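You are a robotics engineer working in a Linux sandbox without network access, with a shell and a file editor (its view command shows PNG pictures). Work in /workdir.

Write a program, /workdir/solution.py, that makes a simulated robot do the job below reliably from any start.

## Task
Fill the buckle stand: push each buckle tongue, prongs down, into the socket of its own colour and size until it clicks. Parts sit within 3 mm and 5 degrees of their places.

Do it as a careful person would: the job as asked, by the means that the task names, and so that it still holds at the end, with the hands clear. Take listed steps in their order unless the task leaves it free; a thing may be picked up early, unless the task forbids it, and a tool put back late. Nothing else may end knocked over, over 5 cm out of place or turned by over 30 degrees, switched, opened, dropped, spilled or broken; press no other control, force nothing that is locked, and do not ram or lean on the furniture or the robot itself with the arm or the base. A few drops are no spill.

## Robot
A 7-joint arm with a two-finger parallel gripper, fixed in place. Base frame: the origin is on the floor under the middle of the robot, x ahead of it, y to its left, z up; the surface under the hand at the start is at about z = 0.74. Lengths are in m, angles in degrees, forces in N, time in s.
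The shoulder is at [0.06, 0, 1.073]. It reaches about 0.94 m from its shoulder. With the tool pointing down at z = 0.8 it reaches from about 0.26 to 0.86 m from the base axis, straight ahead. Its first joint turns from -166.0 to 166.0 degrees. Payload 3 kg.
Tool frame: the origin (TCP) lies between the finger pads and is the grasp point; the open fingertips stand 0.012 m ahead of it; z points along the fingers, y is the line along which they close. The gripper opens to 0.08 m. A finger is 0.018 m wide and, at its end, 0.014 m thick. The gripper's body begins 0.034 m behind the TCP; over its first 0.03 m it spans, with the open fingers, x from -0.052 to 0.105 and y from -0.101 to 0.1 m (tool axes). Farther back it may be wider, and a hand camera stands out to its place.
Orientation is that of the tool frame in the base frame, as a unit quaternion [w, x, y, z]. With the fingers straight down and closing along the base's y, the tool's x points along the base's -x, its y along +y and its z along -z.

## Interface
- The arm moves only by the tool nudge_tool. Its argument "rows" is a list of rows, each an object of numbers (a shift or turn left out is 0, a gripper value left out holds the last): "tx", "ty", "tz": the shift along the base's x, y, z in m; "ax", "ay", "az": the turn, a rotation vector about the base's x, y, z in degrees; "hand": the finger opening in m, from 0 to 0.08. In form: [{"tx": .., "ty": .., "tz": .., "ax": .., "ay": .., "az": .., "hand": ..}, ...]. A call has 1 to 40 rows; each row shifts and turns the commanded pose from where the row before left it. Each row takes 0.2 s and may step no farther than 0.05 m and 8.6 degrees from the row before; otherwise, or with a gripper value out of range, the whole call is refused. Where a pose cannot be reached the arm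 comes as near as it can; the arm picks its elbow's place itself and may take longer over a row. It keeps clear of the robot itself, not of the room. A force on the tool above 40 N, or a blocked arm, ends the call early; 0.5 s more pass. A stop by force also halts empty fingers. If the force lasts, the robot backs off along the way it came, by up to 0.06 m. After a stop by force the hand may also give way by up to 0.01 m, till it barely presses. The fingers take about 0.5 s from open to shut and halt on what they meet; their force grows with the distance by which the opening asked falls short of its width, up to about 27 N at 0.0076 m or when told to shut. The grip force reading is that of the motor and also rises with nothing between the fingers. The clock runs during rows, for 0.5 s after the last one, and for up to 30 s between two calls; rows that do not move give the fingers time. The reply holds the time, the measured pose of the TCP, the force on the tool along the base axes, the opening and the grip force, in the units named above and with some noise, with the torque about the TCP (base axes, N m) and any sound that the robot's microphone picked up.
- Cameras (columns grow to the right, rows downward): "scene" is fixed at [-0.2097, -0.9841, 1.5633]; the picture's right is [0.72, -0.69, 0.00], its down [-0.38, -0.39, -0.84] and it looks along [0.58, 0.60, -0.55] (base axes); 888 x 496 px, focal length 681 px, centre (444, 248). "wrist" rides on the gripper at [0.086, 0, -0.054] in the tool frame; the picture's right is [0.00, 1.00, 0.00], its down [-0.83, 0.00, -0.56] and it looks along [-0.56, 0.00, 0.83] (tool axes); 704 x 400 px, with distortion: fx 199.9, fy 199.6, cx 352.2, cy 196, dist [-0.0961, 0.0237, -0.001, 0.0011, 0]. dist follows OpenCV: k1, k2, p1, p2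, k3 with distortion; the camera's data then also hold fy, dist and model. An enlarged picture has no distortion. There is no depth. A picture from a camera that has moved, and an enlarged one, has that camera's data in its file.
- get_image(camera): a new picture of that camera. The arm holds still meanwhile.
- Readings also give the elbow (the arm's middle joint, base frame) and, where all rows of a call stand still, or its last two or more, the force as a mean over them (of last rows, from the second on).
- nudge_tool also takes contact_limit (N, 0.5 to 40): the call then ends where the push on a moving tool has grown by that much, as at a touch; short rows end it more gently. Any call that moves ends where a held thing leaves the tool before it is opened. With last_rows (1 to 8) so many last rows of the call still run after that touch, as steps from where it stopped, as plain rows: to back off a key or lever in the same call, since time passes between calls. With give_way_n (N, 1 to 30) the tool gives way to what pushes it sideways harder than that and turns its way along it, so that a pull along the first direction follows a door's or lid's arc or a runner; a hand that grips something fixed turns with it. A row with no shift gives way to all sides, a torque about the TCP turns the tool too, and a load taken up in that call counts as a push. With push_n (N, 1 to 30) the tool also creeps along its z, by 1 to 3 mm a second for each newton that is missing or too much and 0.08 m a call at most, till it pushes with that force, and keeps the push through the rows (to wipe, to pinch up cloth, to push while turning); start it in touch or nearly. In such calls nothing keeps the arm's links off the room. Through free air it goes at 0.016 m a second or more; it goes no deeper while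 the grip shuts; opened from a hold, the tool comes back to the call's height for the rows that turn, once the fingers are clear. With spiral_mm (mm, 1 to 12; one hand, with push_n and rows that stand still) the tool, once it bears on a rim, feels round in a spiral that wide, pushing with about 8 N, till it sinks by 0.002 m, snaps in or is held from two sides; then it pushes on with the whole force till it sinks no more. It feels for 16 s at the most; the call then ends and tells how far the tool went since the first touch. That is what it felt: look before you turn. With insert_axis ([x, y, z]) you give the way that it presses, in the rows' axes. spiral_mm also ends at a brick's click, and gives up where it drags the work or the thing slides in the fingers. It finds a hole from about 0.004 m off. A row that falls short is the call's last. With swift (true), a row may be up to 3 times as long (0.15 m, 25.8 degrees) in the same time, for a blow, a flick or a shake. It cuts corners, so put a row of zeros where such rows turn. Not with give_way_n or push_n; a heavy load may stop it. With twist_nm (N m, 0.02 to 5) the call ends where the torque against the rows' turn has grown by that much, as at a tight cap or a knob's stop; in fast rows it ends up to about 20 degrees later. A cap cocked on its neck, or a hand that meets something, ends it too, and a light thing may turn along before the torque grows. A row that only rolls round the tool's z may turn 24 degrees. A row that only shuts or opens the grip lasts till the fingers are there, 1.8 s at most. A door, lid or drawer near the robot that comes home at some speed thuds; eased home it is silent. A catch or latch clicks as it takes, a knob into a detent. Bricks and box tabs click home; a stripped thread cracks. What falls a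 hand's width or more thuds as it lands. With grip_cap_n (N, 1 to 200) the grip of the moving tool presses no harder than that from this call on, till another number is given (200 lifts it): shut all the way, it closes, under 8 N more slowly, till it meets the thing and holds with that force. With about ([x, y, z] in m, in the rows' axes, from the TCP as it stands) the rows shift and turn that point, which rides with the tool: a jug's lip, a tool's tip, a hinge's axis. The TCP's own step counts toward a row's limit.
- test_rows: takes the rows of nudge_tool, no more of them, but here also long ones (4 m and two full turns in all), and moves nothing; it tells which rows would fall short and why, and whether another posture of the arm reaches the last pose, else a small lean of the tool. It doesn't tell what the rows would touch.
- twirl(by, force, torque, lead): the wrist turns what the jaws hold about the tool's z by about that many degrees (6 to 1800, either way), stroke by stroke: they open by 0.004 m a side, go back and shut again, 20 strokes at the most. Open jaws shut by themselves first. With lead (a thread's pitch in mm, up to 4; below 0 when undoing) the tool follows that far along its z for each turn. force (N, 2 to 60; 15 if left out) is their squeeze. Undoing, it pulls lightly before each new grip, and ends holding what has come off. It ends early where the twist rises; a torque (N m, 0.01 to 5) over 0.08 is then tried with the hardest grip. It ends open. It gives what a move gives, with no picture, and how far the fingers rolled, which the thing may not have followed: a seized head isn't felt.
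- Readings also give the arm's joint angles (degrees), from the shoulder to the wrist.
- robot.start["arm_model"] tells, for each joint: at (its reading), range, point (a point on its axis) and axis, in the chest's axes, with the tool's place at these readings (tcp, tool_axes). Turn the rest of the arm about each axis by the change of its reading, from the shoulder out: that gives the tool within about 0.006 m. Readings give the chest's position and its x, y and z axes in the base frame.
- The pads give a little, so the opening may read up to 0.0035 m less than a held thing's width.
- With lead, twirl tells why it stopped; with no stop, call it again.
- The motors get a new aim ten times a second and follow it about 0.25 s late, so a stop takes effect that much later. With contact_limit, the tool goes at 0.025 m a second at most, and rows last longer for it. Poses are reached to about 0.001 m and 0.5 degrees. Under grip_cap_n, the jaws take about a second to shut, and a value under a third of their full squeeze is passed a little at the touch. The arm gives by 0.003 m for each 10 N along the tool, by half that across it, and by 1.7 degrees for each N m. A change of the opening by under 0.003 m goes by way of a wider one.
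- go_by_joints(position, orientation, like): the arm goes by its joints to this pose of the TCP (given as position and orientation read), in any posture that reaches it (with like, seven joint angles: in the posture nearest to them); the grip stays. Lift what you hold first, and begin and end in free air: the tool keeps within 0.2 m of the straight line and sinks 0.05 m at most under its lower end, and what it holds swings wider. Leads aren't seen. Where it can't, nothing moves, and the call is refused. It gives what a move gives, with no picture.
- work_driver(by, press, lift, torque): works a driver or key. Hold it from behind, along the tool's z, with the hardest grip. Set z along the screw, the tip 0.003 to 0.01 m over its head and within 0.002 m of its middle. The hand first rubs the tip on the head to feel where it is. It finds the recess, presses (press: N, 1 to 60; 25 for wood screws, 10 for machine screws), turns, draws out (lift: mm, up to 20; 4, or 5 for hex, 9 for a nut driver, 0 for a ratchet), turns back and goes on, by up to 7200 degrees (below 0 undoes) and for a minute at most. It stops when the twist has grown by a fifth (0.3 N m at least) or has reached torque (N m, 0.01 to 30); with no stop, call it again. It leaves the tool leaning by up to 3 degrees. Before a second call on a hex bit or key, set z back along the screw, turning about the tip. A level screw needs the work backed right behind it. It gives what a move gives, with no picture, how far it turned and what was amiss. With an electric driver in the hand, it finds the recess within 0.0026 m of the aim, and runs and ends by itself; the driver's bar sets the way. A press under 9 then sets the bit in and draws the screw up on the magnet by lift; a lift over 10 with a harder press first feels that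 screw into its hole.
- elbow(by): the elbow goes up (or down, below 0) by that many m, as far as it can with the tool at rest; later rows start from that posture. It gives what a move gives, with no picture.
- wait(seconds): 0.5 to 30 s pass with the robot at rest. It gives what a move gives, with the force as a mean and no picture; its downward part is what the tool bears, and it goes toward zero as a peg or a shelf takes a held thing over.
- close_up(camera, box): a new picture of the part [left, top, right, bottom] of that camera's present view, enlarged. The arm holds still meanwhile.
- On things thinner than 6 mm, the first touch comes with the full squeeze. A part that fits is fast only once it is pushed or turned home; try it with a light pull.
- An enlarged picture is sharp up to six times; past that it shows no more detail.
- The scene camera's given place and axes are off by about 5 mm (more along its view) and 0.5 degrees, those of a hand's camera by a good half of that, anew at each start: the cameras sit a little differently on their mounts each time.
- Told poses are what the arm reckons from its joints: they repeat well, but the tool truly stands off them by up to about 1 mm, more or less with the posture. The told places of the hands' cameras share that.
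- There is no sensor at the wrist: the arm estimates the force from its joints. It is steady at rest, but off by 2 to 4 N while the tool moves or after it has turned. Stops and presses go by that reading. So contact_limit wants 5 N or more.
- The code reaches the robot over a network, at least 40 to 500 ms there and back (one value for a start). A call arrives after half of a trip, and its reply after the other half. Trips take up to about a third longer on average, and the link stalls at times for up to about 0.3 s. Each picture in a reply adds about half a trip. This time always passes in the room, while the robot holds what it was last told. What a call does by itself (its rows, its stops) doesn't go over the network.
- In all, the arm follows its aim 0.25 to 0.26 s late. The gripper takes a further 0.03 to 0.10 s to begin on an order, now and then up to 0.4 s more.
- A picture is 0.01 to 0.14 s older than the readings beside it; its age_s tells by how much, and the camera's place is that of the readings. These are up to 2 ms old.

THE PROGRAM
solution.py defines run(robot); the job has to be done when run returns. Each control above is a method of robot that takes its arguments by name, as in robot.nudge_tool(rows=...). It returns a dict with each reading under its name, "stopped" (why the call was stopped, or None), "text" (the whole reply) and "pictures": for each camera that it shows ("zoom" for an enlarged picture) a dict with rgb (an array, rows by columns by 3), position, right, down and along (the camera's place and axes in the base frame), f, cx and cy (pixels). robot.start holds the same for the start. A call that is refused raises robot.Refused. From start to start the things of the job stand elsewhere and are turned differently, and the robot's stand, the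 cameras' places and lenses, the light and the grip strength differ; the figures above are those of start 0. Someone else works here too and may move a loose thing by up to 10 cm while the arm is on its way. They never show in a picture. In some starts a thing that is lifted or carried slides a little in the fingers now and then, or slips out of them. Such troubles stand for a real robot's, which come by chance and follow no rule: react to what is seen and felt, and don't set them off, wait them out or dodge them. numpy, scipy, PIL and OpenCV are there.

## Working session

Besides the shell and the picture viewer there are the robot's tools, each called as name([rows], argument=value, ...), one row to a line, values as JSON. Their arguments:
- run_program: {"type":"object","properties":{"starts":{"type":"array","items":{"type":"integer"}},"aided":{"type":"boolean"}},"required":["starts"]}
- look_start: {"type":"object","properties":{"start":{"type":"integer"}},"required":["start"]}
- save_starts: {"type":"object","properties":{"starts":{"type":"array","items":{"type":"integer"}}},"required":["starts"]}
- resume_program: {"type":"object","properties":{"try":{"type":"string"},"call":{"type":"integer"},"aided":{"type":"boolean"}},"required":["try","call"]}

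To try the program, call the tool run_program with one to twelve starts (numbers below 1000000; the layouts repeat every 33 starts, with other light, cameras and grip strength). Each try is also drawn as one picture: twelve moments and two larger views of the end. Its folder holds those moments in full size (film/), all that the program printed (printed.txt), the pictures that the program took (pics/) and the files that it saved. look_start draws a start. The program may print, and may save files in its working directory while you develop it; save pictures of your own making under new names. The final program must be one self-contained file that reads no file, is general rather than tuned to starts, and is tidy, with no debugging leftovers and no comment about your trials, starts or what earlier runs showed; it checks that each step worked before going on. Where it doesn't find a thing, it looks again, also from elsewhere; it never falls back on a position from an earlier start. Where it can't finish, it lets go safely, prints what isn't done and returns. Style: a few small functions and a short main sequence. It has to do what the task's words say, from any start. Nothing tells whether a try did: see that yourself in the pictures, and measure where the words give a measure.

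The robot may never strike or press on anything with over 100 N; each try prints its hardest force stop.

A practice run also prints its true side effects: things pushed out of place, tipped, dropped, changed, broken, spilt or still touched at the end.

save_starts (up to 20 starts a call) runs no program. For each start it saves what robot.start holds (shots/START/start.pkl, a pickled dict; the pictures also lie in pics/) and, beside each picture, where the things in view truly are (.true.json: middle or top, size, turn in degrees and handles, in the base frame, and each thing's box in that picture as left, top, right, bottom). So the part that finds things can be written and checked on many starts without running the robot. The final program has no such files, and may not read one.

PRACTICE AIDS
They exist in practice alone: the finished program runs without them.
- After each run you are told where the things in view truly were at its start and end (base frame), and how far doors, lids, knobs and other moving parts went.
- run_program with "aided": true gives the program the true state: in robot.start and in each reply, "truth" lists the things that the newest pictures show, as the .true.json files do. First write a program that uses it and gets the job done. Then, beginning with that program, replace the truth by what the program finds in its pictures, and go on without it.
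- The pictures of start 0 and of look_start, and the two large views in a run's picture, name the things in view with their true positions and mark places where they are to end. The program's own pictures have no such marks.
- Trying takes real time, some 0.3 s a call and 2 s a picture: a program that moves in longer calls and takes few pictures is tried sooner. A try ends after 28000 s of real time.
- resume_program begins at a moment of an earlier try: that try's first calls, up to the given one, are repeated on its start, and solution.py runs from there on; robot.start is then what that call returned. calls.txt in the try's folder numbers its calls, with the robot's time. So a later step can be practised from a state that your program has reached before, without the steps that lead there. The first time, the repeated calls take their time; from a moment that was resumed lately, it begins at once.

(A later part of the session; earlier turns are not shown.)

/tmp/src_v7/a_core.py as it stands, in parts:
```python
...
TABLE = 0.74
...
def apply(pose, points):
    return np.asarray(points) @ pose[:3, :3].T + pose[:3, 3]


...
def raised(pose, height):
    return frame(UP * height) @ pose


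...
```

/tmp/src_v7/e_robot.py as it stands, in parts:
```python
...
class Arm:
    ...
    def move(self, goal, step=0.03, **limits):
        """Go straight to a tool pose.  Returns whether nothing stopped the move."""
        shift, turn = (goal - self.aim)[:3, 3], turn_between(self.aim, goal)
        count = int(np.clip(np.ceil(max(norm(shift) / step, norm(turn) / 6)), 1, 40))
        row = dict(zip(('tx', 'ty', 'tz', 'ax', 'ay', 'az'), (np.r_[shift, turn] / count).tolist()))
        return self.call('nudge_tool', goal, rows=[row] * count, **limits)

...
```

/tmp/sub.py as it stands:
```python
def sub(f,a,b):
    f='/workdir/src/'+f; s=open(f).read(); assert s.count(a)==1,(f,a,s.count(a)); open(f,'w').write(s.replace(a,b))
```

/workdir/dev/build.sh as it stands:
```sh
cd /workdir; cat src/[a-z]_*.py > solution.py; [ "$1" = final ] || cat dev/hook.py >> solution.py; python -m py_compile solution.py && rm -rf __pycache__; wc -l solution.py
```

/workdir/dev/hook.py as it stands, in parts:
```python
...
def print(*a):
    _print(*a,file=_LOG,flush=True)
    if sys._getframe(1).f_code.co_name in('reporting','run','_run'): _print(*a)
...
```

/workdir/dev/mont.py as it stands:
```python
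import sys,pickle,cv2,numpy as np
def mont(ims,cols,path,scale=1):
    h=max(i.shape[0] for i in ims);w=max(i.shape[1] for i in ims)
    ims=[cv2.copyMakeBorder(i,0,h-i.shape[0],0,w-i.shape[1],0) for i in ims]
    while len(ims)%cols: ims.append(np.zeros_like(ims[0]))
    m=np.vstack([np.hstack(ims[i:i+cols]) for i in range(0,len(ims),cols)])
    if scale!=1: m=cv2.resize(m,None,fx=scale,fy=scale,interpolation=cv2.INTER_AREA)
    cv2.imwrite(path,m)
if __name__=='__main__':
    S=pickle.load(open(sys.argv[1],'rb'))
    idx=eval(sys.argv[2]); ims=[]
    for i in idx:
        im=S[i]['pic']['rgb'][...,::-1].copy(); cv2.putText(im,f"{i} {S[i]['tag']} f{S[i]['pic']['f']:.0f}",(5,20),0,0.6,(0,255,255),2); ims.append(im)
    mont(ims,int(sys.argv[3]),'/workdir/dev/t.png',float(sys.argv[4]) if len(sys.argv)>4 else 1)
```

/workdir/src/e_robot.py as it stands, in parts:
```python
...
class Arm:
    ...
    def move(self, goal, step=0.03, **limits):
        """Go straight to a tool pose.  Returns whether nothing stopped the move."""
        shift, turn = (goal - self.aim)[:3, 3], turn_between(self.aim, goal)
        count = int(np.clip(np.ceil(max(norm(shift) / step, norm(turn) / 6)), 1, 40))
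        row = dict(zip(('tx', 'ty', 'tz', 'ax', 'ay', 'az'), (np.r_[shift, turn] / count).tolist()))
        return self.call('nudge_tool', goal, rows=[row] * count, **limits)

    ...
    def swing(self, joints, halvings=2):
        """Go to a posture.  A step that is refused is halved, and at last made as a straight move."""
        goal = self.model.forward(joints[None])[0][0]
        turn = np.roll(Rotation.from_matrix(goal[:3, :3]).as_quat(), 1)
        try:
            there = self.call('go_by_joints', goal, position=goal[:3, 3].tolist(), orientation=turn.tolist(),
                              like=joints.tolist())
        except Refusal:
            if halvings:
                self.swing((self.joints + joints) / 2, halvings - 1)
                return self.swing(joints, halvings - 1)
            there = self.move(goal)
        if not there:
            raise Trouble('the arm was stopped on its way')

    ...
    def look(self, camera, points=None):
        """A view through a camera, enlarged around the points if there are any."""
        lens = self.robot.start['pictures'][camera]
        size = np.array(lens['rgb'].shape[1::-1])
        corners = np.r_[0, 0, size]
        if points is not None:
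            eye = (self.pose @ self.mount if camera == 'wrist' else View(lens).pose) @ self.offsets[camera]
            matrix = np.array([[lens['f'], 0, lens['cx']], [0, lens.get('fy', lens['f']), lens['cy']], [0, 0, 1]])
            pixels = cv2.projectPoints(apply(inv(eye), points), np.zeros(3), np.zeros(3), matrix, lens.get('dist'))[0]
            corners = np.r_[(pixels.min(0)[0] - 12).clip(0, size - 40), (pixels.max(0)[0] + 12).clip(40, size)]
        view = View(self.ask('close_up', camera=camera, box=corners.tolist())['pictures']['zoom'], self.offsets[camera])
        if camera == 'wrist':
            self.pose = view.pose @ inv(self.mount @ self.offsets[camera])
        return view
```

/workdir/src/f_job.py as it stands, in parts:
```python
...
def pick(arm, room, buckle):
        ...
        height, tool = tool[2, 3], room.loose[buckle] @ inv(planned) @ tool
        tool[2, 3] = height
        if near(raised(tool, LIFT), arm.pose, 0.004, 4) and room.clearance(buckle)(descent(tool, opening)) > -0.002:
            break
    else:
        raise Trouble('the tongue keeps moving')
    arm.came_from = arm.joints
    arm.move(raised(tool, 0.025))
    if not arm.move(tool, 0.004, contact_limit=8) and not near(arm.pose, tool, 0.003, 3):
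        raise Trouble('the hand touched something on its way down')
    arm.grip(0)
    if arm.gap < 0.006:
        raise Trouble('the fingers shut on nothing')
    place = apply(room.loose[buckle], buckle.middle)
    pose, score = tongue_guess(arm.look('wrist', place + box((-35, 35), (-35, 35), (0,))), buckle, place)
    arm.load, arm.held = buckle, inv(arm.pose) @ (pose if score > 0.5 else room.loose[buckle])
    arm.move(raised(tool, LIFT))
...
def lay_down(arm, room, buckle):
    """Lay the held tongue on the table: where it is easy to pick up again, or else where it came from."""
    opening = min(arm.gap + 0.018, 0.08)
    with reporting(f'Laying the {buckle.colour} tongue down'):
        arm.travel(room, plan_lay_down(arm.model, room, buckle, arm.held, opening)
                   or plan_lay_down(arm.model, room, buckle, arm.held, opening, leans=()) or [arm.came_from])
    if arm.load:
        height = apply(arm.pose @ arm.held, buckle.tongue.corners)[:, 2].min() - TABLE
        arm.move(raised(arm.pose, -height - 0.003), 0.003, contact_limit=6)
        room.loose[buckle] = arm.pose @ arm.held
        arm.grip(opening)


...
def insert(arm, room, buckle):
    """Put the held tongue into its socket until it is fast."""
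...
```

View /workdir/runs/040_start414/film.png

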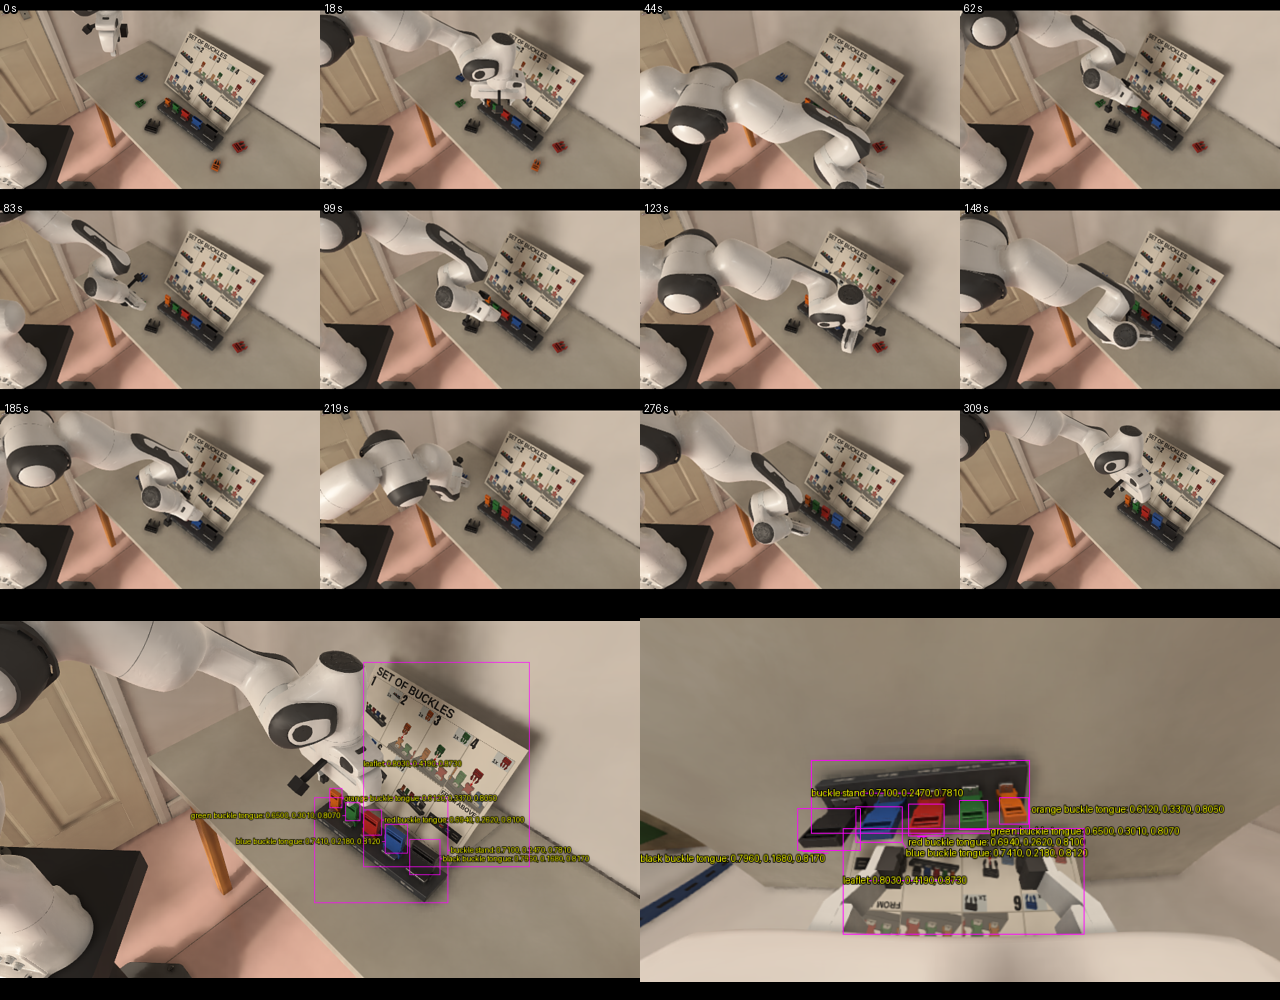

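```bash
cd /workdir; bash dev/build.sh; awk '{print $1,$2,$4}' runs/040_start414/calls.txt | sed 's/close_up/c/;s/go_by_joints/G/;s/nudge_tool/N/' | tr '\n' ';' | cut -c1-3500
```

```text
1153 solution.py
1 0.1 c;2 0.7 c;3 4.5 G;4 5.8 G;5 6.0 c;6 7.5 G;7 9.1 G;8 9.2 c;9 10.8 G;10 12.5 G;11 12.7 c;12 16.1 c;13 17.2 c;14 18.0 c;15 18.8 c;16 21.8 c;17 22.6 c;18 23.8 c;19 31.6 c;20 32.6 c;21 34.6 N;22 36.2 G;23 37.8 G;24 39.4 G;25 41.0 G;26 41.1 c;27 42.2 c;28 43.9 N;29 45.9 N;30 47.4 N;31 47.5 c;32 49.2 N;33 49.4 c;34 50.5 G;35 52.2 G;36 53.9 G;37 55.6 G;38 57.3 G;39 59.0 G;40 60.0 G;41 60.1 c;42 60.4 c;43 61.6 N;44 61.7 c;45 61.9 c;46 63.0 N;47 65.2 N;48 66.8 N;49 68.2 N;50 69.0 N;51 70.0 N;52 71.0 N;53 71.1 c;54 72.3 c;55 74.2 N;56 75.9 G;57 77.5 G;58 79.2 G;59 80.9 G;60 82.4 G;61 82.5 c;62 83.4 c;63 84.9 N;64 86.9 N;65 88.4 N;66 88.5 c;67 90.1 N;68 90.2 c;69 92.1 G;70 93.8 G;71 95.5 G;72 97.1 G;73 98.8 G;74 98.9 c;75 99.2 c;76 100.6 N;77 100.8 c;78 101.0 c;79 102.0 N;80 104.2 N;81 106.0 N;82 107.5 N;83 108.3 N;84 109.3 N;85 110.3 N;86 110.5 c;87 111.7 c;88 116.8 N;89 118.1 G;90 119.8 G;91 121.5 G;92 123.2 G;93 124.9 G;94 126.1 G;95 126.2 c;96 126.8 c;97 128.3 N;98 130.6 N;99 132.1 N;100 132.2 c;101 133.8 N;102 133.9 c;103 135.7 G;104 137.4 G;105 139.1 G;106 141.2 G;107 142.9 G;108 144.6 G;109 146.3 G;110 147.6 G;111 152.0 N;112 153.0 N;113 154.0 N;114 154.2 c;115 155.4 c;116 158.6 c;117 162.5 c;118 163.5 c;119 165.7 N;120 166.8 G;121 166.9 c;122 167.8 c;123 169.3 N;124 171.3 N;125 172.9 N;126 173.0 c;127 174.7 N;128 174.8 c;129 176.6 G;130 178.3 G;131 179.9 G;132 181.6 G;133 183.2 G;134 183.3 c;135 183.5 c;136 184.9 N;137 185.1 c;138 185.3 c;139 186.4 N;140 188.6 N;141 190.6 N;142 192.0 N;143 192.9 N;144 194.2 N;145 195.2 N;146 195.3 c;147 196.1 c;148 197.0 c;149 199.2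 N;150 200.4 G;151 202.0 G;152 203.7 G;153 205.4 G;154 207.1 G;155 208.7 G;156 210.3 G;157 212.0 G;158 213.2 G;159 213.3 c;160 214.0 c;161 215.6 N;162 217.7 N;163 219.2 N;164 219.3 c;165 221.0 N;166 221.1 c;167 222.4 G;168 224.2 G;169 226.4 G;170 228.4 G;171 229.5 G;172 229.6 c;173 230.1 c;174 231.3 N;175 231.4 c;176 231.7 c;177 232.8 N;178 235.0 N;179 237.2 N;180 238.6 N;181 239.4 N;182 240.5 N;183 241.5 N;184 241.6 c;185 242.4 c;186 245.6 c;187 248.8 c;188 252.7 c;189 253.8 c;190 254.6 c;191 258.0 c;192 260.9 c;193 264.8 N;194 266.5 G;195 268.1 G;196 268.3 c;197 269.4 c;198 271.3 N;199 272.9 G;200 274.6 G;201 276.2 G;202 276.4 c;203 277.3 c;204 278.7 N;205 280.8 N;206 282.3 N;207 282.4 c;208 284.3 N;209 284.5 c;210 286.4 G;211 288.0 G;212 289.7 G;213 291.4 G;214 291.5 c;215 291.8 c;216 293.2 N;217 293.4 c;218 293.6 c;219 294.6 N;220 296.9 N;221 299.5 N;222 300.9 N;223 301.7 N;224 302.7 N;225 303.8 N;226 305.4 G;227 306.9 G;228 308.5 G;
```

run_program(starts=[414,423])

```text
start 414: the program ran to its end; ended at 306 s after 231 calls; force stops 0; side effects: none; picture: runs/041_start414/film.png
truly, at the start (base frame, m): buckle stand middle [0.71, 0.247, 0.781], turned -43.0 degrees; orange buckle tongue middle [0.812, 0.044, 0.746], turned -25.0 degrees; green buckle tongue middle [0.477, 0.362, 0.746], turned -46.0 degrees; red buckle tongue middle [0.926, 0.131, 0.747], turned -66.0 degrees; blue buckle tongue middle [0.466, 0.554, 0.747], turned -36.0 degrees; black buckle tongue middle [0.547, 0.225, 0.748], turned -18.0 degrees
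truly, at the end (base frame, m): buckle stand middle [0.71, 0.247, 0.781], turned -43.0 degrees; orange buckle tongue middle [0.612, 0.337, 0.805], turned 138.0 degrees; green buckle tongue middle [0.65, 0.301, 0.807], turned 137.0 degrees; red buckle tongue middle [0.694, 0.262, 0.81], turned 138.0 degrees; blue buckle tongue middle [0.741, 0.218, 0.812], turned 137.0 degrees; black buckle tongue middle [0.796, 0.168, 0.817], turned 137.0 degrees; leaflet middle [0.803, 0.419, 0.873], turned -48.0 degrees
All five tongues are home.

start 423: the program ran to its end; ended at 322 s after 242 calls; force stops 0; side effects: none; picture: runs/041_start423/film.png
truly, at the start (base frame, m): buckle stand middle [0.768, -0.23, 0.781], turned 80.0 degrees; orange buckle tongue middle [0.687, -0.539, 0.746], turned -42.0 degrees; green buckle tongue middle [0.746, 0.024, 0.746], turned -74.0 degrees; red buckle tongue middle [0.667, -0.453, 0.747], turned -129.0 degrees; blue buckle tongue middle [0.851, 0.008, 0.747], turned -48.0 degrees; black buckle tongue middle [0.619, -0.258, 0.748], turned -81.0 degrees
truly, at the end (base frame, m): buckle stand middle [0.768, -0.23, 0.781], turned 80.0 degrees; orange buckle tongue middle [0.745, -0.361, 0.805], turned 80.0 degrees; green buckle tongue middle [0.754, -0.309, 0.807], turned 80.0 degrees; red buckle tongue middle [0.764, -0.251, 0.81], turned 80.0 degrees; blue buckle tongue middle [0.775, -0.187, 0.812], turned 80.0 degrees; black buckle tongue middle [0.788, -0.114, 0.817], turned 80.0 degrees; leaflet middle [0.965, -0.269, 0.873], turned -90.0 degrees
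All five tongues are home.
```

```bash
cd /workdir; grep -E "lay_do/move|press/move.*limit|stopped" runs/041_start414/log.txt runs/041_start423/log.txt | cut -c1-330; cat > solution.py <<'E'
def run(robot):
    print(robot.start['text'])
E
```

```text
runs/041_start414/log.txt:48 t64 insert/push_h/press/move 5x{tz-0.0029}{contact_limit25} p[0.6049 0.3304 0.8265] e[-1.1 -0.5 2.8] F[-3.8 -3.1 6.1] g0.0273 q[ 48 34 -15 113 127 18 -132]  TIP [ -0.4  -1.  -23.5] sh 0.9 Fy -4.9 ['heard: snap']
runs/041_start414/log.txt:83 t107 insert/push_h/press/move 6x{tz-0.0028}{contact_limit25} p[0.6439 0.2952 0.8278] e[-0.8 -0.5 2.6] F[-2.1 -3.2 5.2] g0.0325 q[ 39 35 -11 111 120 20 -130]  TIP [ -0.4  -0.6 -26.1] sh 0.7 Fy -3.8 ['heard: snap']
runs/041_start414/log.txt:113 t151 let_go/lay_do/move 18x{tz-0.0029}{contact_limit6} p[0.61 0.1415 0.7563] e[0.2 0. 4.6] F[-0.3 0.6 -2.1] g0.0393 q[-11 39 21 120 49 27 52] stopped in row 18: the force on the tool changed by as much as was asked; the commanded pose now lies on the r  
runs/041_start414/log.txt:143 t186 insert/push_h/press/move 7x{tz-0.0029}{contact_limit25} p[0.6873 0.2557 0.8317] e[-0.8 -0.4 2.3] F[-4.2 -0.9 6.6] g0.0397 q[ 9 39 17 105 106 10 -132]  TIP [ -0.5  -0.6 -29.7] sh 0.3 Fy -3.5 ['heard: snap']
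runs/041_start414/log.txt:181 t233 insert/push_h/press/move 8x{tz-0.0029}{contact_limit25} p[0.7351 0.2114 0.8372] e[-0.8 -0.4 2.6] F[-3.3 -0.1 6.9] g0.0456 q[-31 59 44 105 -61 3 0]  TIP [ -0.4  -0.6 -32.2] sh 0.6 Fy -2.3 ['heard: snap']
runs/041_start414/log.txt:223 t295 insert/push_h/press/move 10x{tz-0.0028}{contact_limit25} p[0.7909 0.1628 0.8441] e[-0. 0.1 3.2] F[-1.9 0.2 5.3] g0.0575 q[ 15 44 -4 93 85 26 -109]  TIP [ -0.3   0.2 -37.2] sh 1.2 Fy -1.1 
runs/041_start414/log.txt:224 t296 insert/push_h/press/move 2x{tz-0.002}{contact_limit25} p[0.7906 0.1625 0.8433] e[-0.3 -0.2 6.4] F[-6.1 -0.4 11.5] g0.0575 q[ 15 45 -4 93 85 26 -110]  TIP [ -0.3  -0.1 -37.9] sh 0.5 Fy -4.4 ['heard: snap']
runs/041_start423/log.txt:38 t62 let_go/lay_do/move 18x{tz-0.0029}{contact_limit6} p[ 0.6825 -0.1141 0.7565] e[ 0.2 -0.2 5.1] F[ 1.1 -0.2 1.6] g0.046 q[-17 42 8 110 -83 30 -57] stopped in row 18: the force on the tool changed by as much as was asked; the commanded pose now lies on the r  
runs/041_start423/log.txt:72 t103 insert/push_h/press/move 5x{tz-0.0029}{contact_limit25} p[ 0.7339 -0.3584 0.8256] e[ 0.1 -0.3 2.5] F[-2.9 1.3 3.3] g0.0273 q[-11 51 -18 89 94 18 -94]  TIP [ -0.3   0.3 -23.8] sh 0.6 Fy -3.1 ['heard: snap']
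runs/041_start423/log.txt:110 t149 insert/push_h/press/move 6x{tz-0.0028}{contact_limit25} p[ 0.7423 -0.3062 0.8297] e[0. 0.1 2.8] F[-0.8 2.3 6.5] g0.0321 q[ -6 49 -17 92 92 14 -89]  TIP [ -0.    0.1 -25.9] sh 0.9 Fy -1.2 ['heard: snap']
runs/041_start423/log.txt:145 t194 insert/push_h/press/move 7x{tz-0.0029}{contact_limit25} p[ 0.7537 -0.249 0.8343] e[0.1 0. 2.6] F[-1.7 1.1 5.6] g0.0393 q[ 2 48 -20 94 104 13 -96]  TIP [  0.1   0.4 -29.4] sh 0.6 Fy -1.9 ['heard: snap']
runs/041_start423/log.txt:171 t230 let_go/lay_do/move 18x{tz-0.0029}{contact_limit6} p[ 0.6435 -0.0828 0.7564] e[-0.5 -0.7 4.5] F[-0.1 0.5 -0.5] g0.0525 q[ 28 47 -28 111 -41 39 -48] stopped in row 18: the force on the tool changed by as much as was asked; the commanded pose now lies on the r  
runs/041_start423/log.txt:201 t269 insert/push_h/press/move 8x{tz-0.0029}{contact_limit25} p[ 0.766 -0.1853 0.8368] e[-0.1 -0.2 2.3] F[-3.6 -1. 6. ] g0.0454 q[ 12 49 -25 94 119 11 -103]  TIP [ -0.2  -0.1 -32.5] sh 0.3 Fy -3.4 ['heard: snap']
runs/041_start423/log.txt:235 t311 insert/push_h/press/move 10x{tz-0.0028}{contact_limit25} p[ 0.7788 -0.1122 0.8479] e[ 0.7 -0.2 2.2] F[ 1.3 -1.9 5.5] g0.0571 q[ 24 50 -32 93 135 10 -110]  TIP [ -0.2   0.9 -38.1] sh 0.3 Fy 1.6 ['heard: snap']
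```

resume_program(try="040_start414", call=111)

```text
start 414: the program ran to its end; ended at 152 s after 0 calls; force stops 1, the hardest at 40 N; side effects: buckle red is still touched; picture: runs/042_start414/film.png
truly, at the start (base frame, m): buckle stand middle [0.71, 0.247, 0.781], turned -43.0 degrees; orange buckle tongue middle [0.812, 0.044, 0.746], turned -25.0 degrees; green buckle tongue middle [0.477, 0.362, 0.746], turned -46.0 degrees; red buckle tongue middle [0.926, 0.131, 0.747], turned -66.0 degrees; blue buckle tongue middle [0.466, 0.554, 0.747], turned -36.0 degrees; black buckle tongue middle [0.547, 0.225, 0.748], turned -18.0 degrees
truly, at the end (base frame, m): buckle stand middle [0.71, 0.247, 0.781], turned -43.0 degrees; green buckle tongue middle [0.65, 0.301, 0.807], turned 137.0 degrees; red buckle tongue middle [0.609, 0.166, 0.747], turned 1.0 degrees; blue buckle tongue middle [0.466, 0.554, 0.747], turned -36.0 degrees; black buckle tongue middle [0.547, 0.225, 0.748], turned -18.0 degrees; leaflet middle [0.803, 0.419, 0.873], turned -48.0 degrees
clock: 152.0
position: [0.6096, 0.1408, 0.7555]
orientation: [-0.196, 0.684, 0.672, 0.206]
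contact_force: [-1.1, 0.4, 1.5]
torque: [-0.03, -0.07, -0.14]
finger_gap: 0.0395
grip_force: 20.2
joint angles: [-10.6, 38.8, 20.7, 120.0, 48.8, 26.9, 51.8]
elbow: [0.3188, -0.019, 1.271]
joints allow a turn about the tool's z of: [70.0, -340.0]
chest position: [-0.0, 0.0, 1.073]
chest axes: [[1.0, 0.0, 0.0], [0.0, 1.0, 0.0], [0.0, 0.0, 1.0]]
stops so far: 1, the hardest at 40 N
stopped in row 18: the force on the tool changed by as much as was asked; the commanded pose now lies on the row's line, as far along as the tool got
```

```bash
cd /workdir; python - <<'E'
exec(open('/tmp/sub.py').read())
sub('f_job.py',"""        height = apply(arm.pose @ arm.held, buckle.tongue.corners)[:, 2].min() - TABLE
        arm.move(raised(arm.pose, -height - 0.003), 0.003, contact_limit=6)
""","""        down = raised(arm.pose, TABLE - apply(arm.pose @ arm.held, buckle.tongue.corners)[:, 2].min())
        arm.move(raised(down, 0.008), 0.003, contact_limit=6)
        arm.move(raised(down, -0.003), 0.001, contact_limit=6)
""")
sub('f_job.py',"if not arm.move(tool, 0.004, contact_limit=8)","if not arm.move(tool, 0.002, contact_limit=8)")
E
awk '{print $1,$2,$4}' runs/040_start423/calls.txt | sed 's/close_up/c/;s/go_by_joints/G/;s/nudge_tool/N/' | tr '\n' ';' | cut -c1-900; echo; ls runs/040_start423/pics/*.png | sed -n 18,36p | xargs -n1 basename | tr '\n' ' '
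```

```text
1 0.1 c;2 1.0 c;3 5.8 G;4 8.0 G;5 9.6 G;6 9.8 c;7 12.2 G;8 13.7 G;9 13.9 c;10 15.5 G;11 17.0 G;12 17.2 c;13 20.5 c;14 21.7 c;15 22.6 c;16 23.7 c;17 24.8 c;18 27.4 c;19 31.3 c;20 32.6 c;21 37.5 N;22 39.1 G;23 40.8 G;24 42.4 G;25 42.5 c;26 43.3 c;27 44.8 N;28 46.9 N;29 48.5 N;30 48.7 c;31 50.6 N;32 50.7 c;33 52.4 G;34 54.9 G;35 56.6 G;36 58.3 G;37 59.6 G;38 59.8 c;39 61.1 c;40 61.9 c;41 65.3 N;42 66.9 G;43 67.0 c;44 68.2 c;45 69.0 c;46 70.6 N;47 72.7 N;48 73.8 N;49 74.0 c;50 75.7 N;51 75.9 c;52 77.3 G;53 79.2 G;54 81.0 G;55 82.7 G;56 83.8 G;57 88.2 N;58 89.1 N;59 90.3 N;60 90.5 c;61 91.5 c;62 93.7 c;63 94.4 c;64 95.0 c;65 100.9 G;66 102.6 G;67 104.4 G;68 106.2 G;69 106.4 c;70 107.5 c;71 109.0 N;72 111.1 N;73 112.2 N;74 112.3 c;75 114.2 N;76 114.3 c;77 115.8 G;78 118.1 G;79 120.1 G;80 121.8 G;81 123.0 G;82 123.2 c;83 123.5 c;84 126.0 N;85 126.2 c;86 126.5 c;87 127.6 N;88 129.9 N;89 131.6 N;

038_zoom.png 040_zoom.png 047_zoom.png 048_zoom.png 050_zoom.png 054_zoom.png 055_zoom.png 056_zoom.png 061_zoom.png 063_zoom.png 074_zoom.png 075_zoom.png 076_zoom.png 078_zoom.png 079_zoom.png 086_zoom.png 087_zoom.png 092_zoom.png 094_zoom.png 
```

View /workdir/runs/040_start423/film.png

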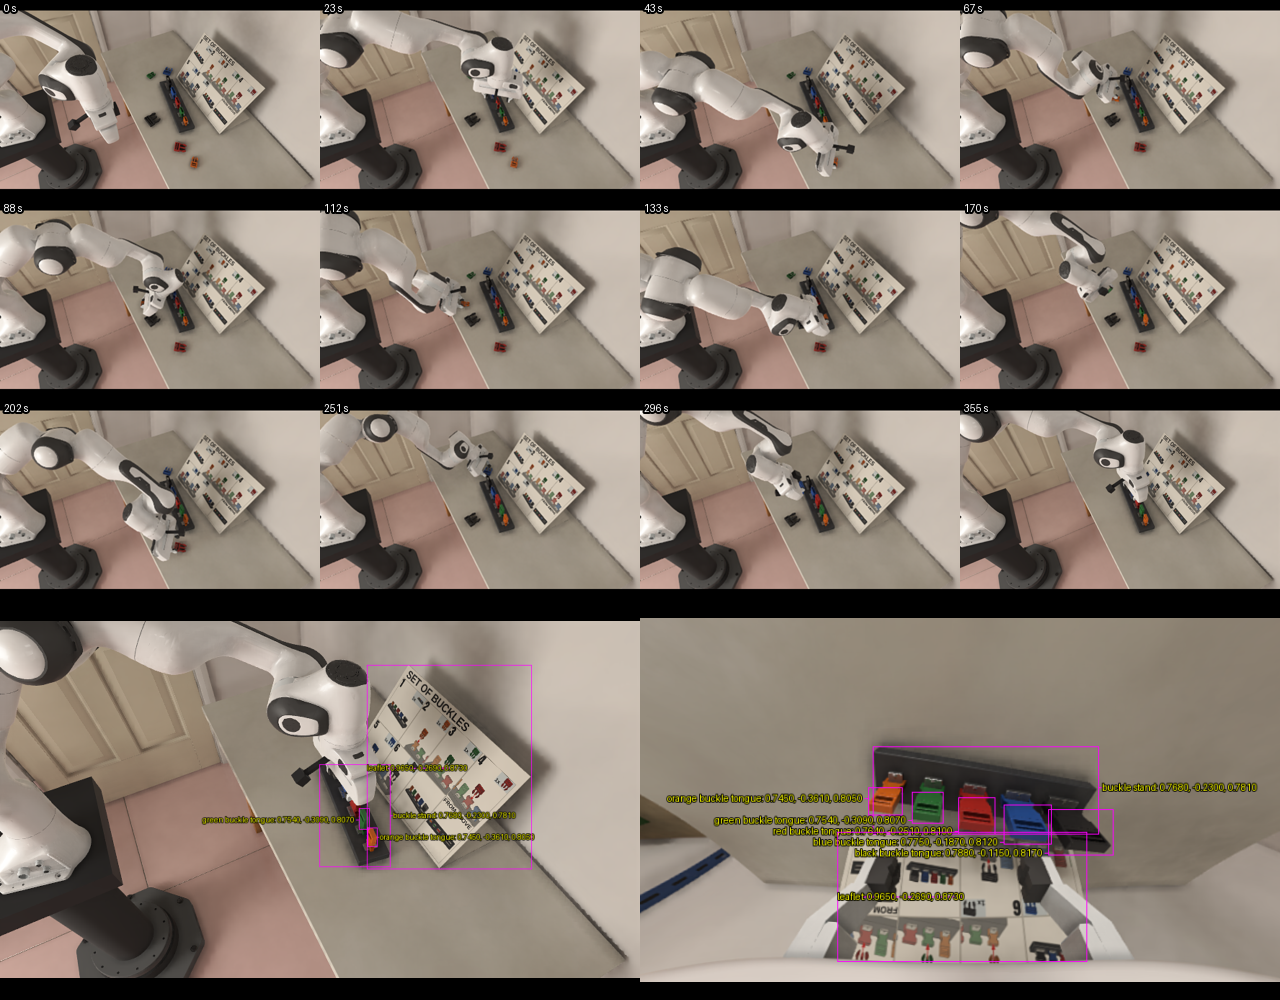

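resume_program(try="040_start423", call=37)

```text
start 423: the program ran to its end; ended at 60 s after 0 calls; force stops 0; side effects: none; picture: runs/043_start423/film.png
truly, at the start (base frame, m): buckle stand middle [0.768, -0.23, 0.781], turned 80.0 degrees; orange buckle tongue middle [0.687, -0.539, 0.746], turned -42.0 degrees; green buckle tongue middle [0.746, 0.024, 0.746], turned -74.0 degrees; red buckle tongue middle [0.667, -0.453, 0.747], turned -129.0 degrees; blue buckle tongue middle [0.851, 0.008, 0.747], turned -48.0 degrees; black buckle tongue middle [0.619, -0.258, 0.748], turned -81.0 degrees
truly, at the end (base frame, m): buckle stand middle [0.768, -0.23, 0.781], turned 80.0 degrees; orange buckle tongue middle [0.688, -0.144, 0.746], turned 53.0 degrees; green buckle tongue middle [0.746, 0.024, 0.746], turned -74.0 degrees; red buckle tongue middle [0.667, -0.453, 0.747], turned -129.0 degrees; blue buckle tongue middle [0.851, 0.008, 0.747], turned -48.0 degrees; black buckle tongue middle [0.619, -0.258, 0.748], turned -81.0 degrees; leaflet middle [0.965, -0.269, 0.873], turned -90.0 degrees
clock: 59.6
position: [0.6753, -0.1148, 0.8082]
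orientation: [0.149, 0.831, -0.475, 0.249]
contact_force: [-0.8, -0.5, -1.2]
torque: [0.13, 0.07, 0.02]
finger_gap: 0.0
grip_force: 20.2
joint angles: [-17.5, 34.4, 9.2, 114.6, -77.7, 31.1, -62.3]
elbow: [0.2981, -0.0611, 1.2881]
chest position: [0.0001, -0.0002, 1.0731]
chest axes: [[1.0, 0.0, -0.0001], [0.0, 1.0, 0.0], [0.0001, 0.0, 1.0]]
stopped: the held thing left the tool; the commanded pose is now the measured one
```

resume_program(try="040_start423", call=36)

```text
start 423: the program ran to its end; ended at 58 s after 0 calls; force stops 0; side effects: buckle orange is still touched; picture: runs/044_start423/film.png
truly, at the start (base frame, m): buckle stand middle [0.768, -0.23, 0.781], turned 80.0 degrees; orange buckle tongue middle [0.687, -0.539, 0.746], turned -42.0 degrees; green buckle tongue middle [0.746, 0.024, 0.746], turned -74.0 degrees; red buckle tongue middle [0.667, -0.453, 0.747], turned -129.0 degrees; blue buckle tongue middle [0.851, 0.008, 0.747], turned -48.0 degrees; black buckle tongue middle [0.619, -0.258, 0.748], turned -81.0 degrees
truly, at the end (base frame, m): buckle stand middle [0.768, -0.23, 0.781], turned 80.0 degrees; orange buckle tongue middle [0.635, -0.122, 0.831], turned -62.0 degrees; green buckle tongue middle [0.746, 0.024, 0.746], turned -74.0 degrees; red buckle tongue middle [0.667, -0.453, 0.747], turned -129.0 degrees; blue buckle tongue middle [0.851, 0.008, 0.747], turned -48.0 degrees; black buckle tongue middle [0.619, -0.258, 0.748], turned -81.0 degrees; leaflet middle [0.965, -0.269, 0.873], turned -90.0 degrees
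clock: 58.3
position: [0.633, -0.1146, 0.8445]
orientation: [0.168, 0.826, -0.475, 0.255]
contact_force: [-0.9, -0.2, -0.3]
torque: [0.03, -0.17, -0.03]
finger_gap: 0.0458
grip_force: 25.3
joint angles: [-18.0, 24.8, 9.5, 124.3, -78.2, 32.5, -61.0]
elbow: [0.2611, -0.0511, 1.3261]
chest position: [-0.0, -0.0001, 1.0731]
chest axes: [[1.0, 0.0001, 0.0], [-0.0001, 1.0, 0.0], [0.0, 0.0, 1.0]]
```

```bash
cd /workdir; sed -n '/^ *2[6-9] /p;/^ *3[0-9] /p;/held/p' runs/041_start423/log.txt | head -18 | cut -c1-170; python - <<'E'
import glob,cv2,sys
sys.path.insert(0,'/workdir/dev')
from mont import mont
fs=sorted(glob.glob('/workdir/runs/040_start423/pics/*_zoom.png')); import os
print([os.path.basename(f)[:3] for f in fs[:30]])
ims=[]
for f in fs[13:22]:
    im=cv2.imread(f); k=500/im.shape[1]; im=cv2.resize(im,None,fx=k,fy=k); cv2.putText(im,os.path.basename(f),(5,16),0,.5,(0,255,255),1); ims.append(im)
mont(ims,3,'/workdir/dev/t.png')
E
```

```text
   26 wrist pick/find_t/spot_t guess orange 0.90 at [ 0.687  -0.5372  0.7467] up [-0.  1. -0.] yaw -42.4 
27 t43 pick/move 1x{tx-0.0002, ty0.001, tz-0.025, ax0.1081, az0.1186} p[ 0.6835 -0.5341 0.7809] e[-0.3 0.3 -0.5] F[ 1.6 0.6 -1.6] g0.064 q[ -44 64 3 74 -14 11 -168]   
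28 t45 pick/move 7x{tz-0.0036}{contact_limit8} p[ 0.6834 -0.5343 0.7561] e[-0.4 0.1 -0.3] F[ 0.9 -0.5 1.1] g0.064 q[ -44 67 3 72 -14 10 -168]   
29 t47 pick/grip 1x{hand0.0} p[ 0.6834 -0.5343 0.7561] e[-0.4 0.1 -0.3] F[ 0.6 -0.9 0.8] g0.046 q[ -44 67 3 72 -14 10 -168]   
   30 wrist pick guess orange 0.90 at [ 0.6874 -0.5374  0.7468] up [-0.  1. -0.] yaw -42.6 
31 t49 pick/move 2x{tz0.025} p[ 0.6839 -0.5344 0.8061] e[ 0.1 -0. -0.3] F[ 0.5 -0.2 0.9] g0.046 q[ -45 60 4 76 -15 12 -168]   
   32 wrist pick/measur fit orange 0.83 moved [ 0.3  0.5 -0.2] [-0.6  0.2 -1.7]
   held [ 1.2  1.4 11.3] lean 96.4 x [0.834 0.002 0.552] tries 1 best 0.83
33 t51 let_go/lay_do/travel/swing [ -47 49 3 88 -15 16 -168] p[ 0.633 -0.5364 0.8472] e[-0.7 -0.7 0.2] F[-0.4 -0.5 0.4] g0.046 q[ -47 49 4 88 -16 16 -168]   
34 t52 let_go/lay_do/travel/swing [ -39 37 5 104 -37 24 -132] p[ 0.6335 -0.3948 0.8463] e[0.2 0.3 0.2] F[ 0.2 -1.8 0.5] g0.046 q[ -39 37 4 104 -36 24 -132]   
35 t54 let_go/lay_do/travel/swing [-29 29 7 116 -57 29 -97] p[ 0.6328 -0.2541 0.8452] e[-0.1 0.4 -0. ] F[-0.4 -0.9 1. ] g0.046 q[-28 29 6 116 -56 29 -98]   
36 t56 let_go/lay_do/travel/swing [-18 25 10 124 -77 33 -62] p[ 0.6326 -0.1139 0.844 ] e[ 0.1 0.1 -0.4] F[-0.3 -0.4 0.3] g0.046 q[-18 25 9 124 -77 33 -62]   
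37 t57 let_go/lay_do/travel/swing [-18 36 10 113 -78 31 -62] p[ 0.6823 -0.1139 0.8041] e[-0.2 -0. -0.3] F[-0.8 -1.2 0.4] g0.046 q[-17 36 9 113 -78 30 -62]   
38 t62 let_go/lay_do/move 18x{tz-0.0029}{contact_limit6} p[ 0.6825 -0.1141 0.7565] e[ 0.2 -0.2 5.1] F[ 1.1 -0.2 1.6] g0.046 q[-17 42 8 110 -83 30 -57] stopped in row 18: 
39 t63 let_go/lay_do/grip 1x{hand0.064} p[ 0.6825 -0.1142 0.7564] e[ 0.2 -0.3 -0.1] F[ 1.2 -0.4 0.5] g0.064 q[-17 42 8 110 -83 30 -56]   
   held [ 8.4  0.5 20. ] lean 46.4 x [0.    1.    0.013] tries 1 best 0.90
   held [ 6.9  0.7 21.4] lean 48.5 x [-0.001  1.     0.003] tries 1 best 0.93
   held [ 6.9  0.7 21.4] lean 48.8 x [ 0.005  1.    -0.001] tries 1 best 0.94
['001', '002', '007', '011', '014', '016', '017', '018', '020', '021', '022', '023', '025', '031', '033', '038', '040', '047', '048', '050', '054', '055', '056', '061', '063', '074', '075', '076', '078', '079']
```

View /workdir/dev/t.png

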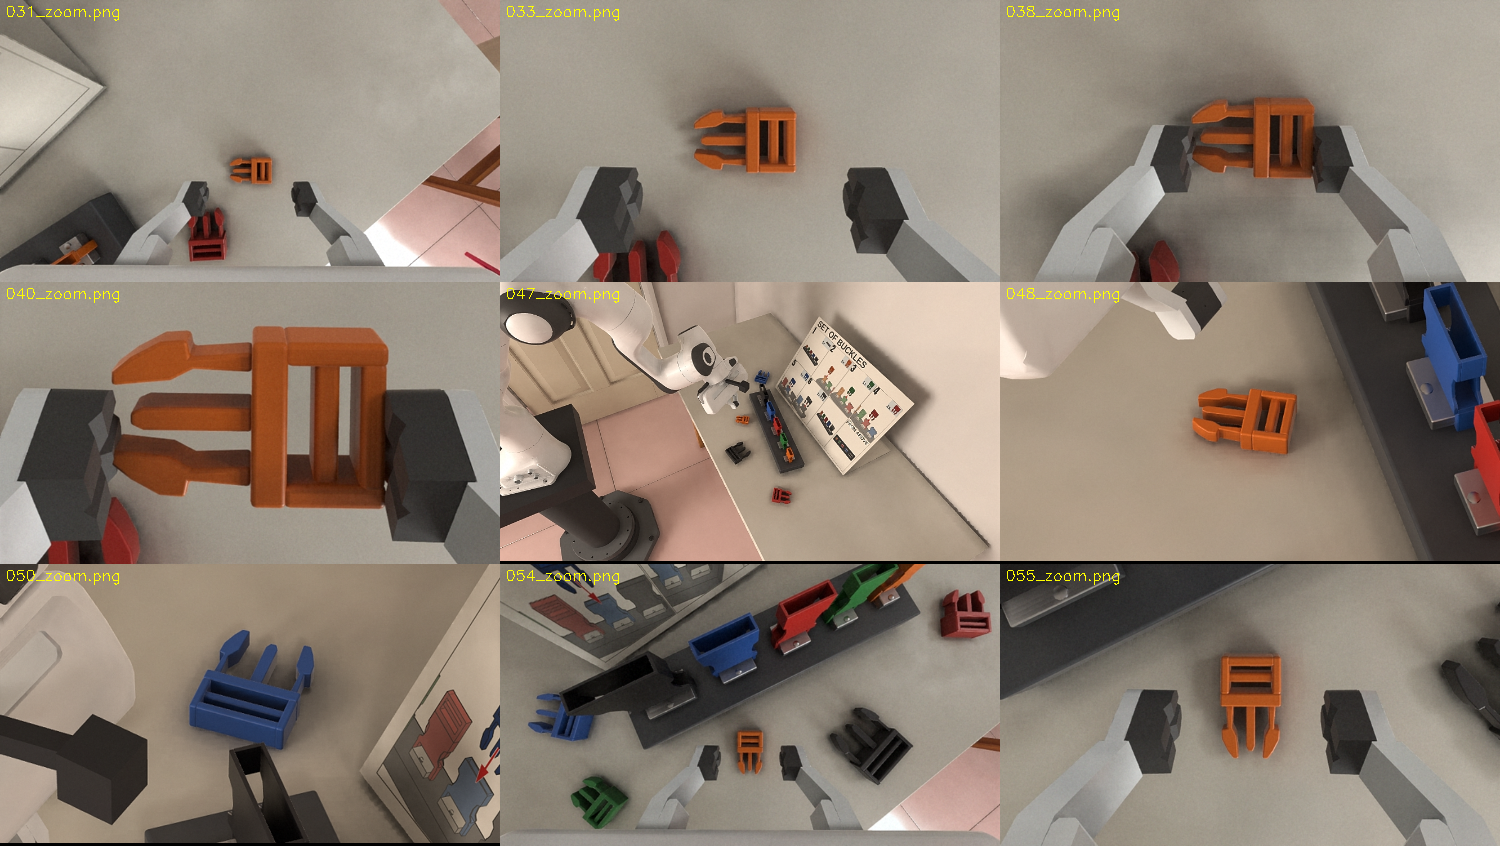

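```bash
cd /workdir; bash dev/build.sh
```

```text
1154 solution.py
```

run_program(starts=[424,456,441,446,431,447,489,480])

```text
start 424: the program ran to its end; ended at 400 s after 260 calls; force stops 0; side effects: none; picture: runs/045_start424/film.png
truly, at the start (base frame, m): buckle stand middle [0.425, 0.339, 0.781], turned -53.0 degrees; orange buckle tongue middle [0.454, 0.048, 0.746], turned 1.0 degrees; green buckle tongue middle [0.209, 0.379, 0.746], turned -62.0 degrees; red buckle tongue middle [0.617, 0.121, 0.747], turned -98.0 degrees; blue buckle tongue middle [0.217, 0.521, 0.747], turned -72.0 degrees; black buckle tongue middle [0.262, 0.258, 0.748], turned -38.0 degrees; leaflet middle [0.581, 0.442, 0.873], turned -44.0 degrees
truly, at the end (base frame, m): buckle stand middle [0.425, 0.338, 0.781], turned -53.0 degrees; orange buckle tongue middle [0.344, 0.444, 0.805], turned 127.0 degrees; green buckle tongue middle [0.376, 0.402, 0.807], turned 128.0 degrees; red buckle tongue middle [0.412, 0.356, 0.81], turned 127.0 degrees; blue buckle tongue middle [0.451, 0.304, 0.812], turned 128.0 degrees; black buckle tongue middle [0.496, 0.245, 0.817], turned 127.0 degrees; leaflet middle [0.581, 0.442, 0.873], turned -44.0 degrees
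All five tongues are home.

start 456: the program ran to its end; ended at 2021 s after 949 calls; force stops 0; side effects: none; picture: runs/045_start456/film.png
truly, at the start (base frame, m): buckle stand middle [0.768, -0.23, 0.781], turned 80.0 degrees; orange buckle tongue middle [0.687, -0.539, 0.746], turned -42.0 degrees; green buckle tongue middle [0.746, 0.024, 0.746], turned -74.0 degrees; red buckle tongue middle [0.667, -0.453, 0.747], turned -129.0 degrees; blue buckle tongue middle [0.851, 0.008, 0.747], turned -48.0 degrees; black buckle tongue middle [0.619, -0.258, 0.748], turned -81.0 degrees
truly, at the end (base frame, m): buckle stand middle [0.768, -0.23, 0.781], turned 80.0 degrees; orange buckle tongue middle [0.745, -0.361, 0.805], turned 80.0 degrees; green buckle tongue middle [0.754, -0.309, 0.807], turned 80.0 degrees; red buckle tongue middle [0.764, -0.251, 0.81], turned 80.0 degrees; blue buckle tongue middle [0.776, -0.187, 0.812], turned 80.0 degrees; black buckle tongue middle [0.619, -0.258, 0.748], turned -81.0 degrees; leaflet middle [0.965, -0.269, 0.873], turned -90.0 degrees
The black tongue: the tongue keeps moving
The black tongue: the tongue keeps moving
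The black tongue: the tongue keeps moving
The black tongue: the tongue keeps moving
The black tongue: the tongue keeps moving
The black tongue: the tongue keeps moving
The black tongue: the tongue keeps moving
The black tongue: the tongue keeps moving
Not done. Sockets still to fill: black.

start 441: the program ran to its end; ended at 360 s after 250 calls; force stops 0; side effects: none; picture: runs/045_start441/film.png
truly, at the start (base frame, m): buckle stand middle [0.559, 0.374, 0.781], turned 136.0 degrees; orange buckle tongue middle [0.71, 0.171, 0.746], turned -22.0 degrees; green buckle tongue middle [0.326, 0.611, 0.746], turned -97.0 degrees; red buckle tongue middle [0.818, 0.205, 0.747], turned -49.0 degrees; blue buckle tongue middle [0.431, 0.704, 0.747], turned -44.0 degrees; black buckle tongue middle [0.446, 0.26, 0.748], turned -35.0 degrees; leaflet middle [0.649, 0.529, 0.873], turned -42.0 degrees
truly, at the end (base frame, m): buckle stand middle [0.559, 0.374, 0.781], turned 136.0 degrees; orange buckle tongue middle [0.654, 0.282, 0.805], turned 136.0 degrees; green buckle tongue middle [0.617, 0.318, 0.807], turned 136.0 degrees; red buckle tongue middle [0.574, 0.359, 0.81], turned 137.0 degrees; blue buckle tongue middle [0.528, 0.404, 0.812], turned 136.0 degrees; black buckle tongue middle [0.475, 0.456, 0.817], turned 136.0 degrees; leaflet middle [0.649, 0.529, 0.873], turned -42.0 degrees
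All five tongues are home.

start 446: the program ran to its end; ended at 392 s after 270 calls; force stops 0; side effects: none; picture: runs/045_start446/film.png
truly, at the start (base frame, m): buckle stand middle [0.77, -0.185, 0.781], turned -98.0 degrees; orange buckle tongue middle [0.657, -0.551, 0.746], turned -56.0 degrees; green buckle tongue middle [0.598, 0.072, 0.746], turned -88.0 degrees; red buckle tongue middle [0.75, -0.446, 0.747], turned -128.0 degrees; blue buckle tongue middle [0.832, 0.048, 0.747], turned -71.0 degrees; black buckle tongue middle [0.635, -0.164, 0.748], turned -62.0 degrees
truly, at the end (base frame, m): buckle stand middle [0.77, -0.185, 0.781], turned -98.0 degrees; orange buckle tongue middle [0.79, -0.054, 0.805], turned 81.0 degrees; green buckle tongue middle [0.782, -0.106, 0.807], turned 82.0 degrees; red buckle tongue middle [0.774, -0.163, 0.81], turned 82.0 degrees; blue buckle tongue middle [0.764, -0.228, 0.812], turned 82.0 degrees; black buckle tongue middle [0.753, -0.301, 0.817], turned 82.0 degrees; leaflet middle [0.96, -0.265, 0.873], turned -92.0 degrees
All five tongues are home.

start 431: the program ran to its end; ended at 307 s after 224 calls; force stops 0; side effects: none; picture: runs/045_start431/film.png
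truly, at the start (base frame, m): buckle stand middle [0.275, -0.54, 0.781], turned -140.0 degrees; orange buckle tongue middle [-0.017, -0.63, 0.746], turned -131.0 degrees; green buckle tongue middle [0.351, -0.281, 0.746], turned -128.0 degrees; red buckle tongue middle [0.109, -0.828, 0.747], turned 175.0 degrees; blue buckle tongue middle [0.465, -0.343, 0.747], turned -105.0 degrees; black buckle tongue middle [0.197, -0.397, 0.748], turned -146.0 degrees; leaflet middle [0.397, -0.67, 0.873], turned -134.0 degrees
truly, at the end (base frame, m): buckle stand middle [0.275, -0.54, 0.781], turned -140.0 degrees; orange buckle tongue middle [0.377, -0.454, 0.805], turned 41.0 degrees; green buckle tongue middle [0.337, -0.488, 0.807], turned 41.0 degrees; red buckle tongue middle [0.292, -0.525, 0.81], turned 40.0 degrees; blue buckle tongue middle [0.242, -0.567, 0.812], turned 40.0 degrees; black buckle tongue middle [0.186, -0.615, 0.817], turned 40.0 degrees; leaflet middle [0.397, -0.67, 0.873], turned -134.0 degrees
All five tongues are home.

start 447: the program ran to its end; ended at 387 s after 237 calls; force stops 0; side effects: none; picture: runs/045_start447/film.png
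truly, at the start (base frame, m): buckle stand middle [0.71, 0.247, 0.781], turned -43.0 degrees; orange buckle tongue middle [0.812, 0.044, 0.746], turned -24.0 degrees; green buckle tongue middle [0.477, 0.362, 0.746], turned -46.0 degrees; red buckle tongue middle [0.926, 0.132, 0.747], turned -66.0 degrees; blue buckle tongue middle [0.466, 0.554, 0.747], turned -36.0 degrees; black buckle tongue middle [0.547, 0.226, 0.748], turned -18.0 degrees
truly, at the end (base frame, m): buckle stand middle [0.71, 0.247, 0.781], turned -43.0 degrees; orange buckle tongue middle [0.612, 0.337, 0.805], turned 138.0 degrees; green buckle tongue middle [0.65, 0.301, 0.807], turned 137.0 degrees; red buckle tongue middle [0.693, 0.262, 0.81], turned 138.0 degrees; blue buckle tongue middle [0.741, 0.218, 0.812], turned 138.0 degrees; black buckle tongue middle [0.796, 0.168, 0.817], turned 138.0 degrees; leaflet middle [0.803, 0.419, 0.873], turned -48.0 degrees
All five tongues are home.

start 489: the program ran to its end; ended at 288 s after 228 calls; force stops 0; side effects: none; picture: runs/045_start489/film.png
truly, at the start (base frame, m): buckle stand middle [0.768, -0.23, 0.781], turned 80.0 degrees; orange buckle tongue middle [0.687, -0.539, 0.746], turned -42.0 degrees; green buckle tongue middle [0.746, 0.024, 0.746], turned -74.0 degrees; red buckle tongue middle [0.667, -0.453, 0.747], turned -129.0 degrees; blue buckle tongue middle [0.851, 0.008, 0.747], turned -48.0 degrees; black buckle tongue middle [0.619, -0.258, 0.748], turned -81.0 degrees
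truly, at the end (base frame, m): buckle stand middle [0.768, -0.23, 0.781], turned 80.0 degrees; orange buckle tongue middle [0.745, -0.361, 0.805], turned 80.0 degrees; green buckle tongue middle [0.754, -0.309, 0.807], turned 80.0 degrees; red buckle tongue middle [0.764, -0.251, 0.81], turned 80.0 degrees; blue buckle tongue middle [0.776, -0.187, 0.812], turned 80.0 degrees; black buckle tongue middle [0.788, -0.115, 0.817], turned 81.0 degrees; leaflet middle [0.965, -0.269, 0.873], turned -90.0 degrees
All five tongues are home.

start 480: the program ran to its end; ended at 352 s after 236 calls; force stops 1, the hardest at 40 N; side effects: none; picture: runs/045_start480/film.png
truly, at the start (base frame, m): buckle stand middle [0.71, 0.247, 0.781], turned -43.0 degrees; orange buckle tongue middle [0.812, 0.044, 0.746], turned -24.0 degrees; green buckle tongue middle [0.477, 0.362, 0.746], turned -46.0 degrees; red buckle tongue middle [0.926, 0.132, 0.747], turned -66.0 degrees; blue buckle tongue middle [0.466, 0.554, 0.747], turned -36.0 degrees; black buckle tongue middle [0.547, 0.226, 0.748], turned -18.0 degrees
truly, at the end (base frame, m): buckle stand middle [0.709, 0.247, 0.781], turned -43.0 degrees; orange buckle tongue middle [0.611, 0.337, 0.805], turned 138.0 degrees; green buckle tongue middle [0.65, 0.301, 0.807], turned 137.0 degrees; red buckle tongue middle [0.693, 0.262, 0.81], turned 138.0 degrees; blue buckle tongue middle [0.741, 0.218, 0.812], turned 138.0 degrees; black buckle tongue middle [0.796, 0.168, 0.817], turned 137.0 degrees; leaflet middle [0.803, 0.419, 0.873], turned -48.0 degrees
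All five tongues are home.
```

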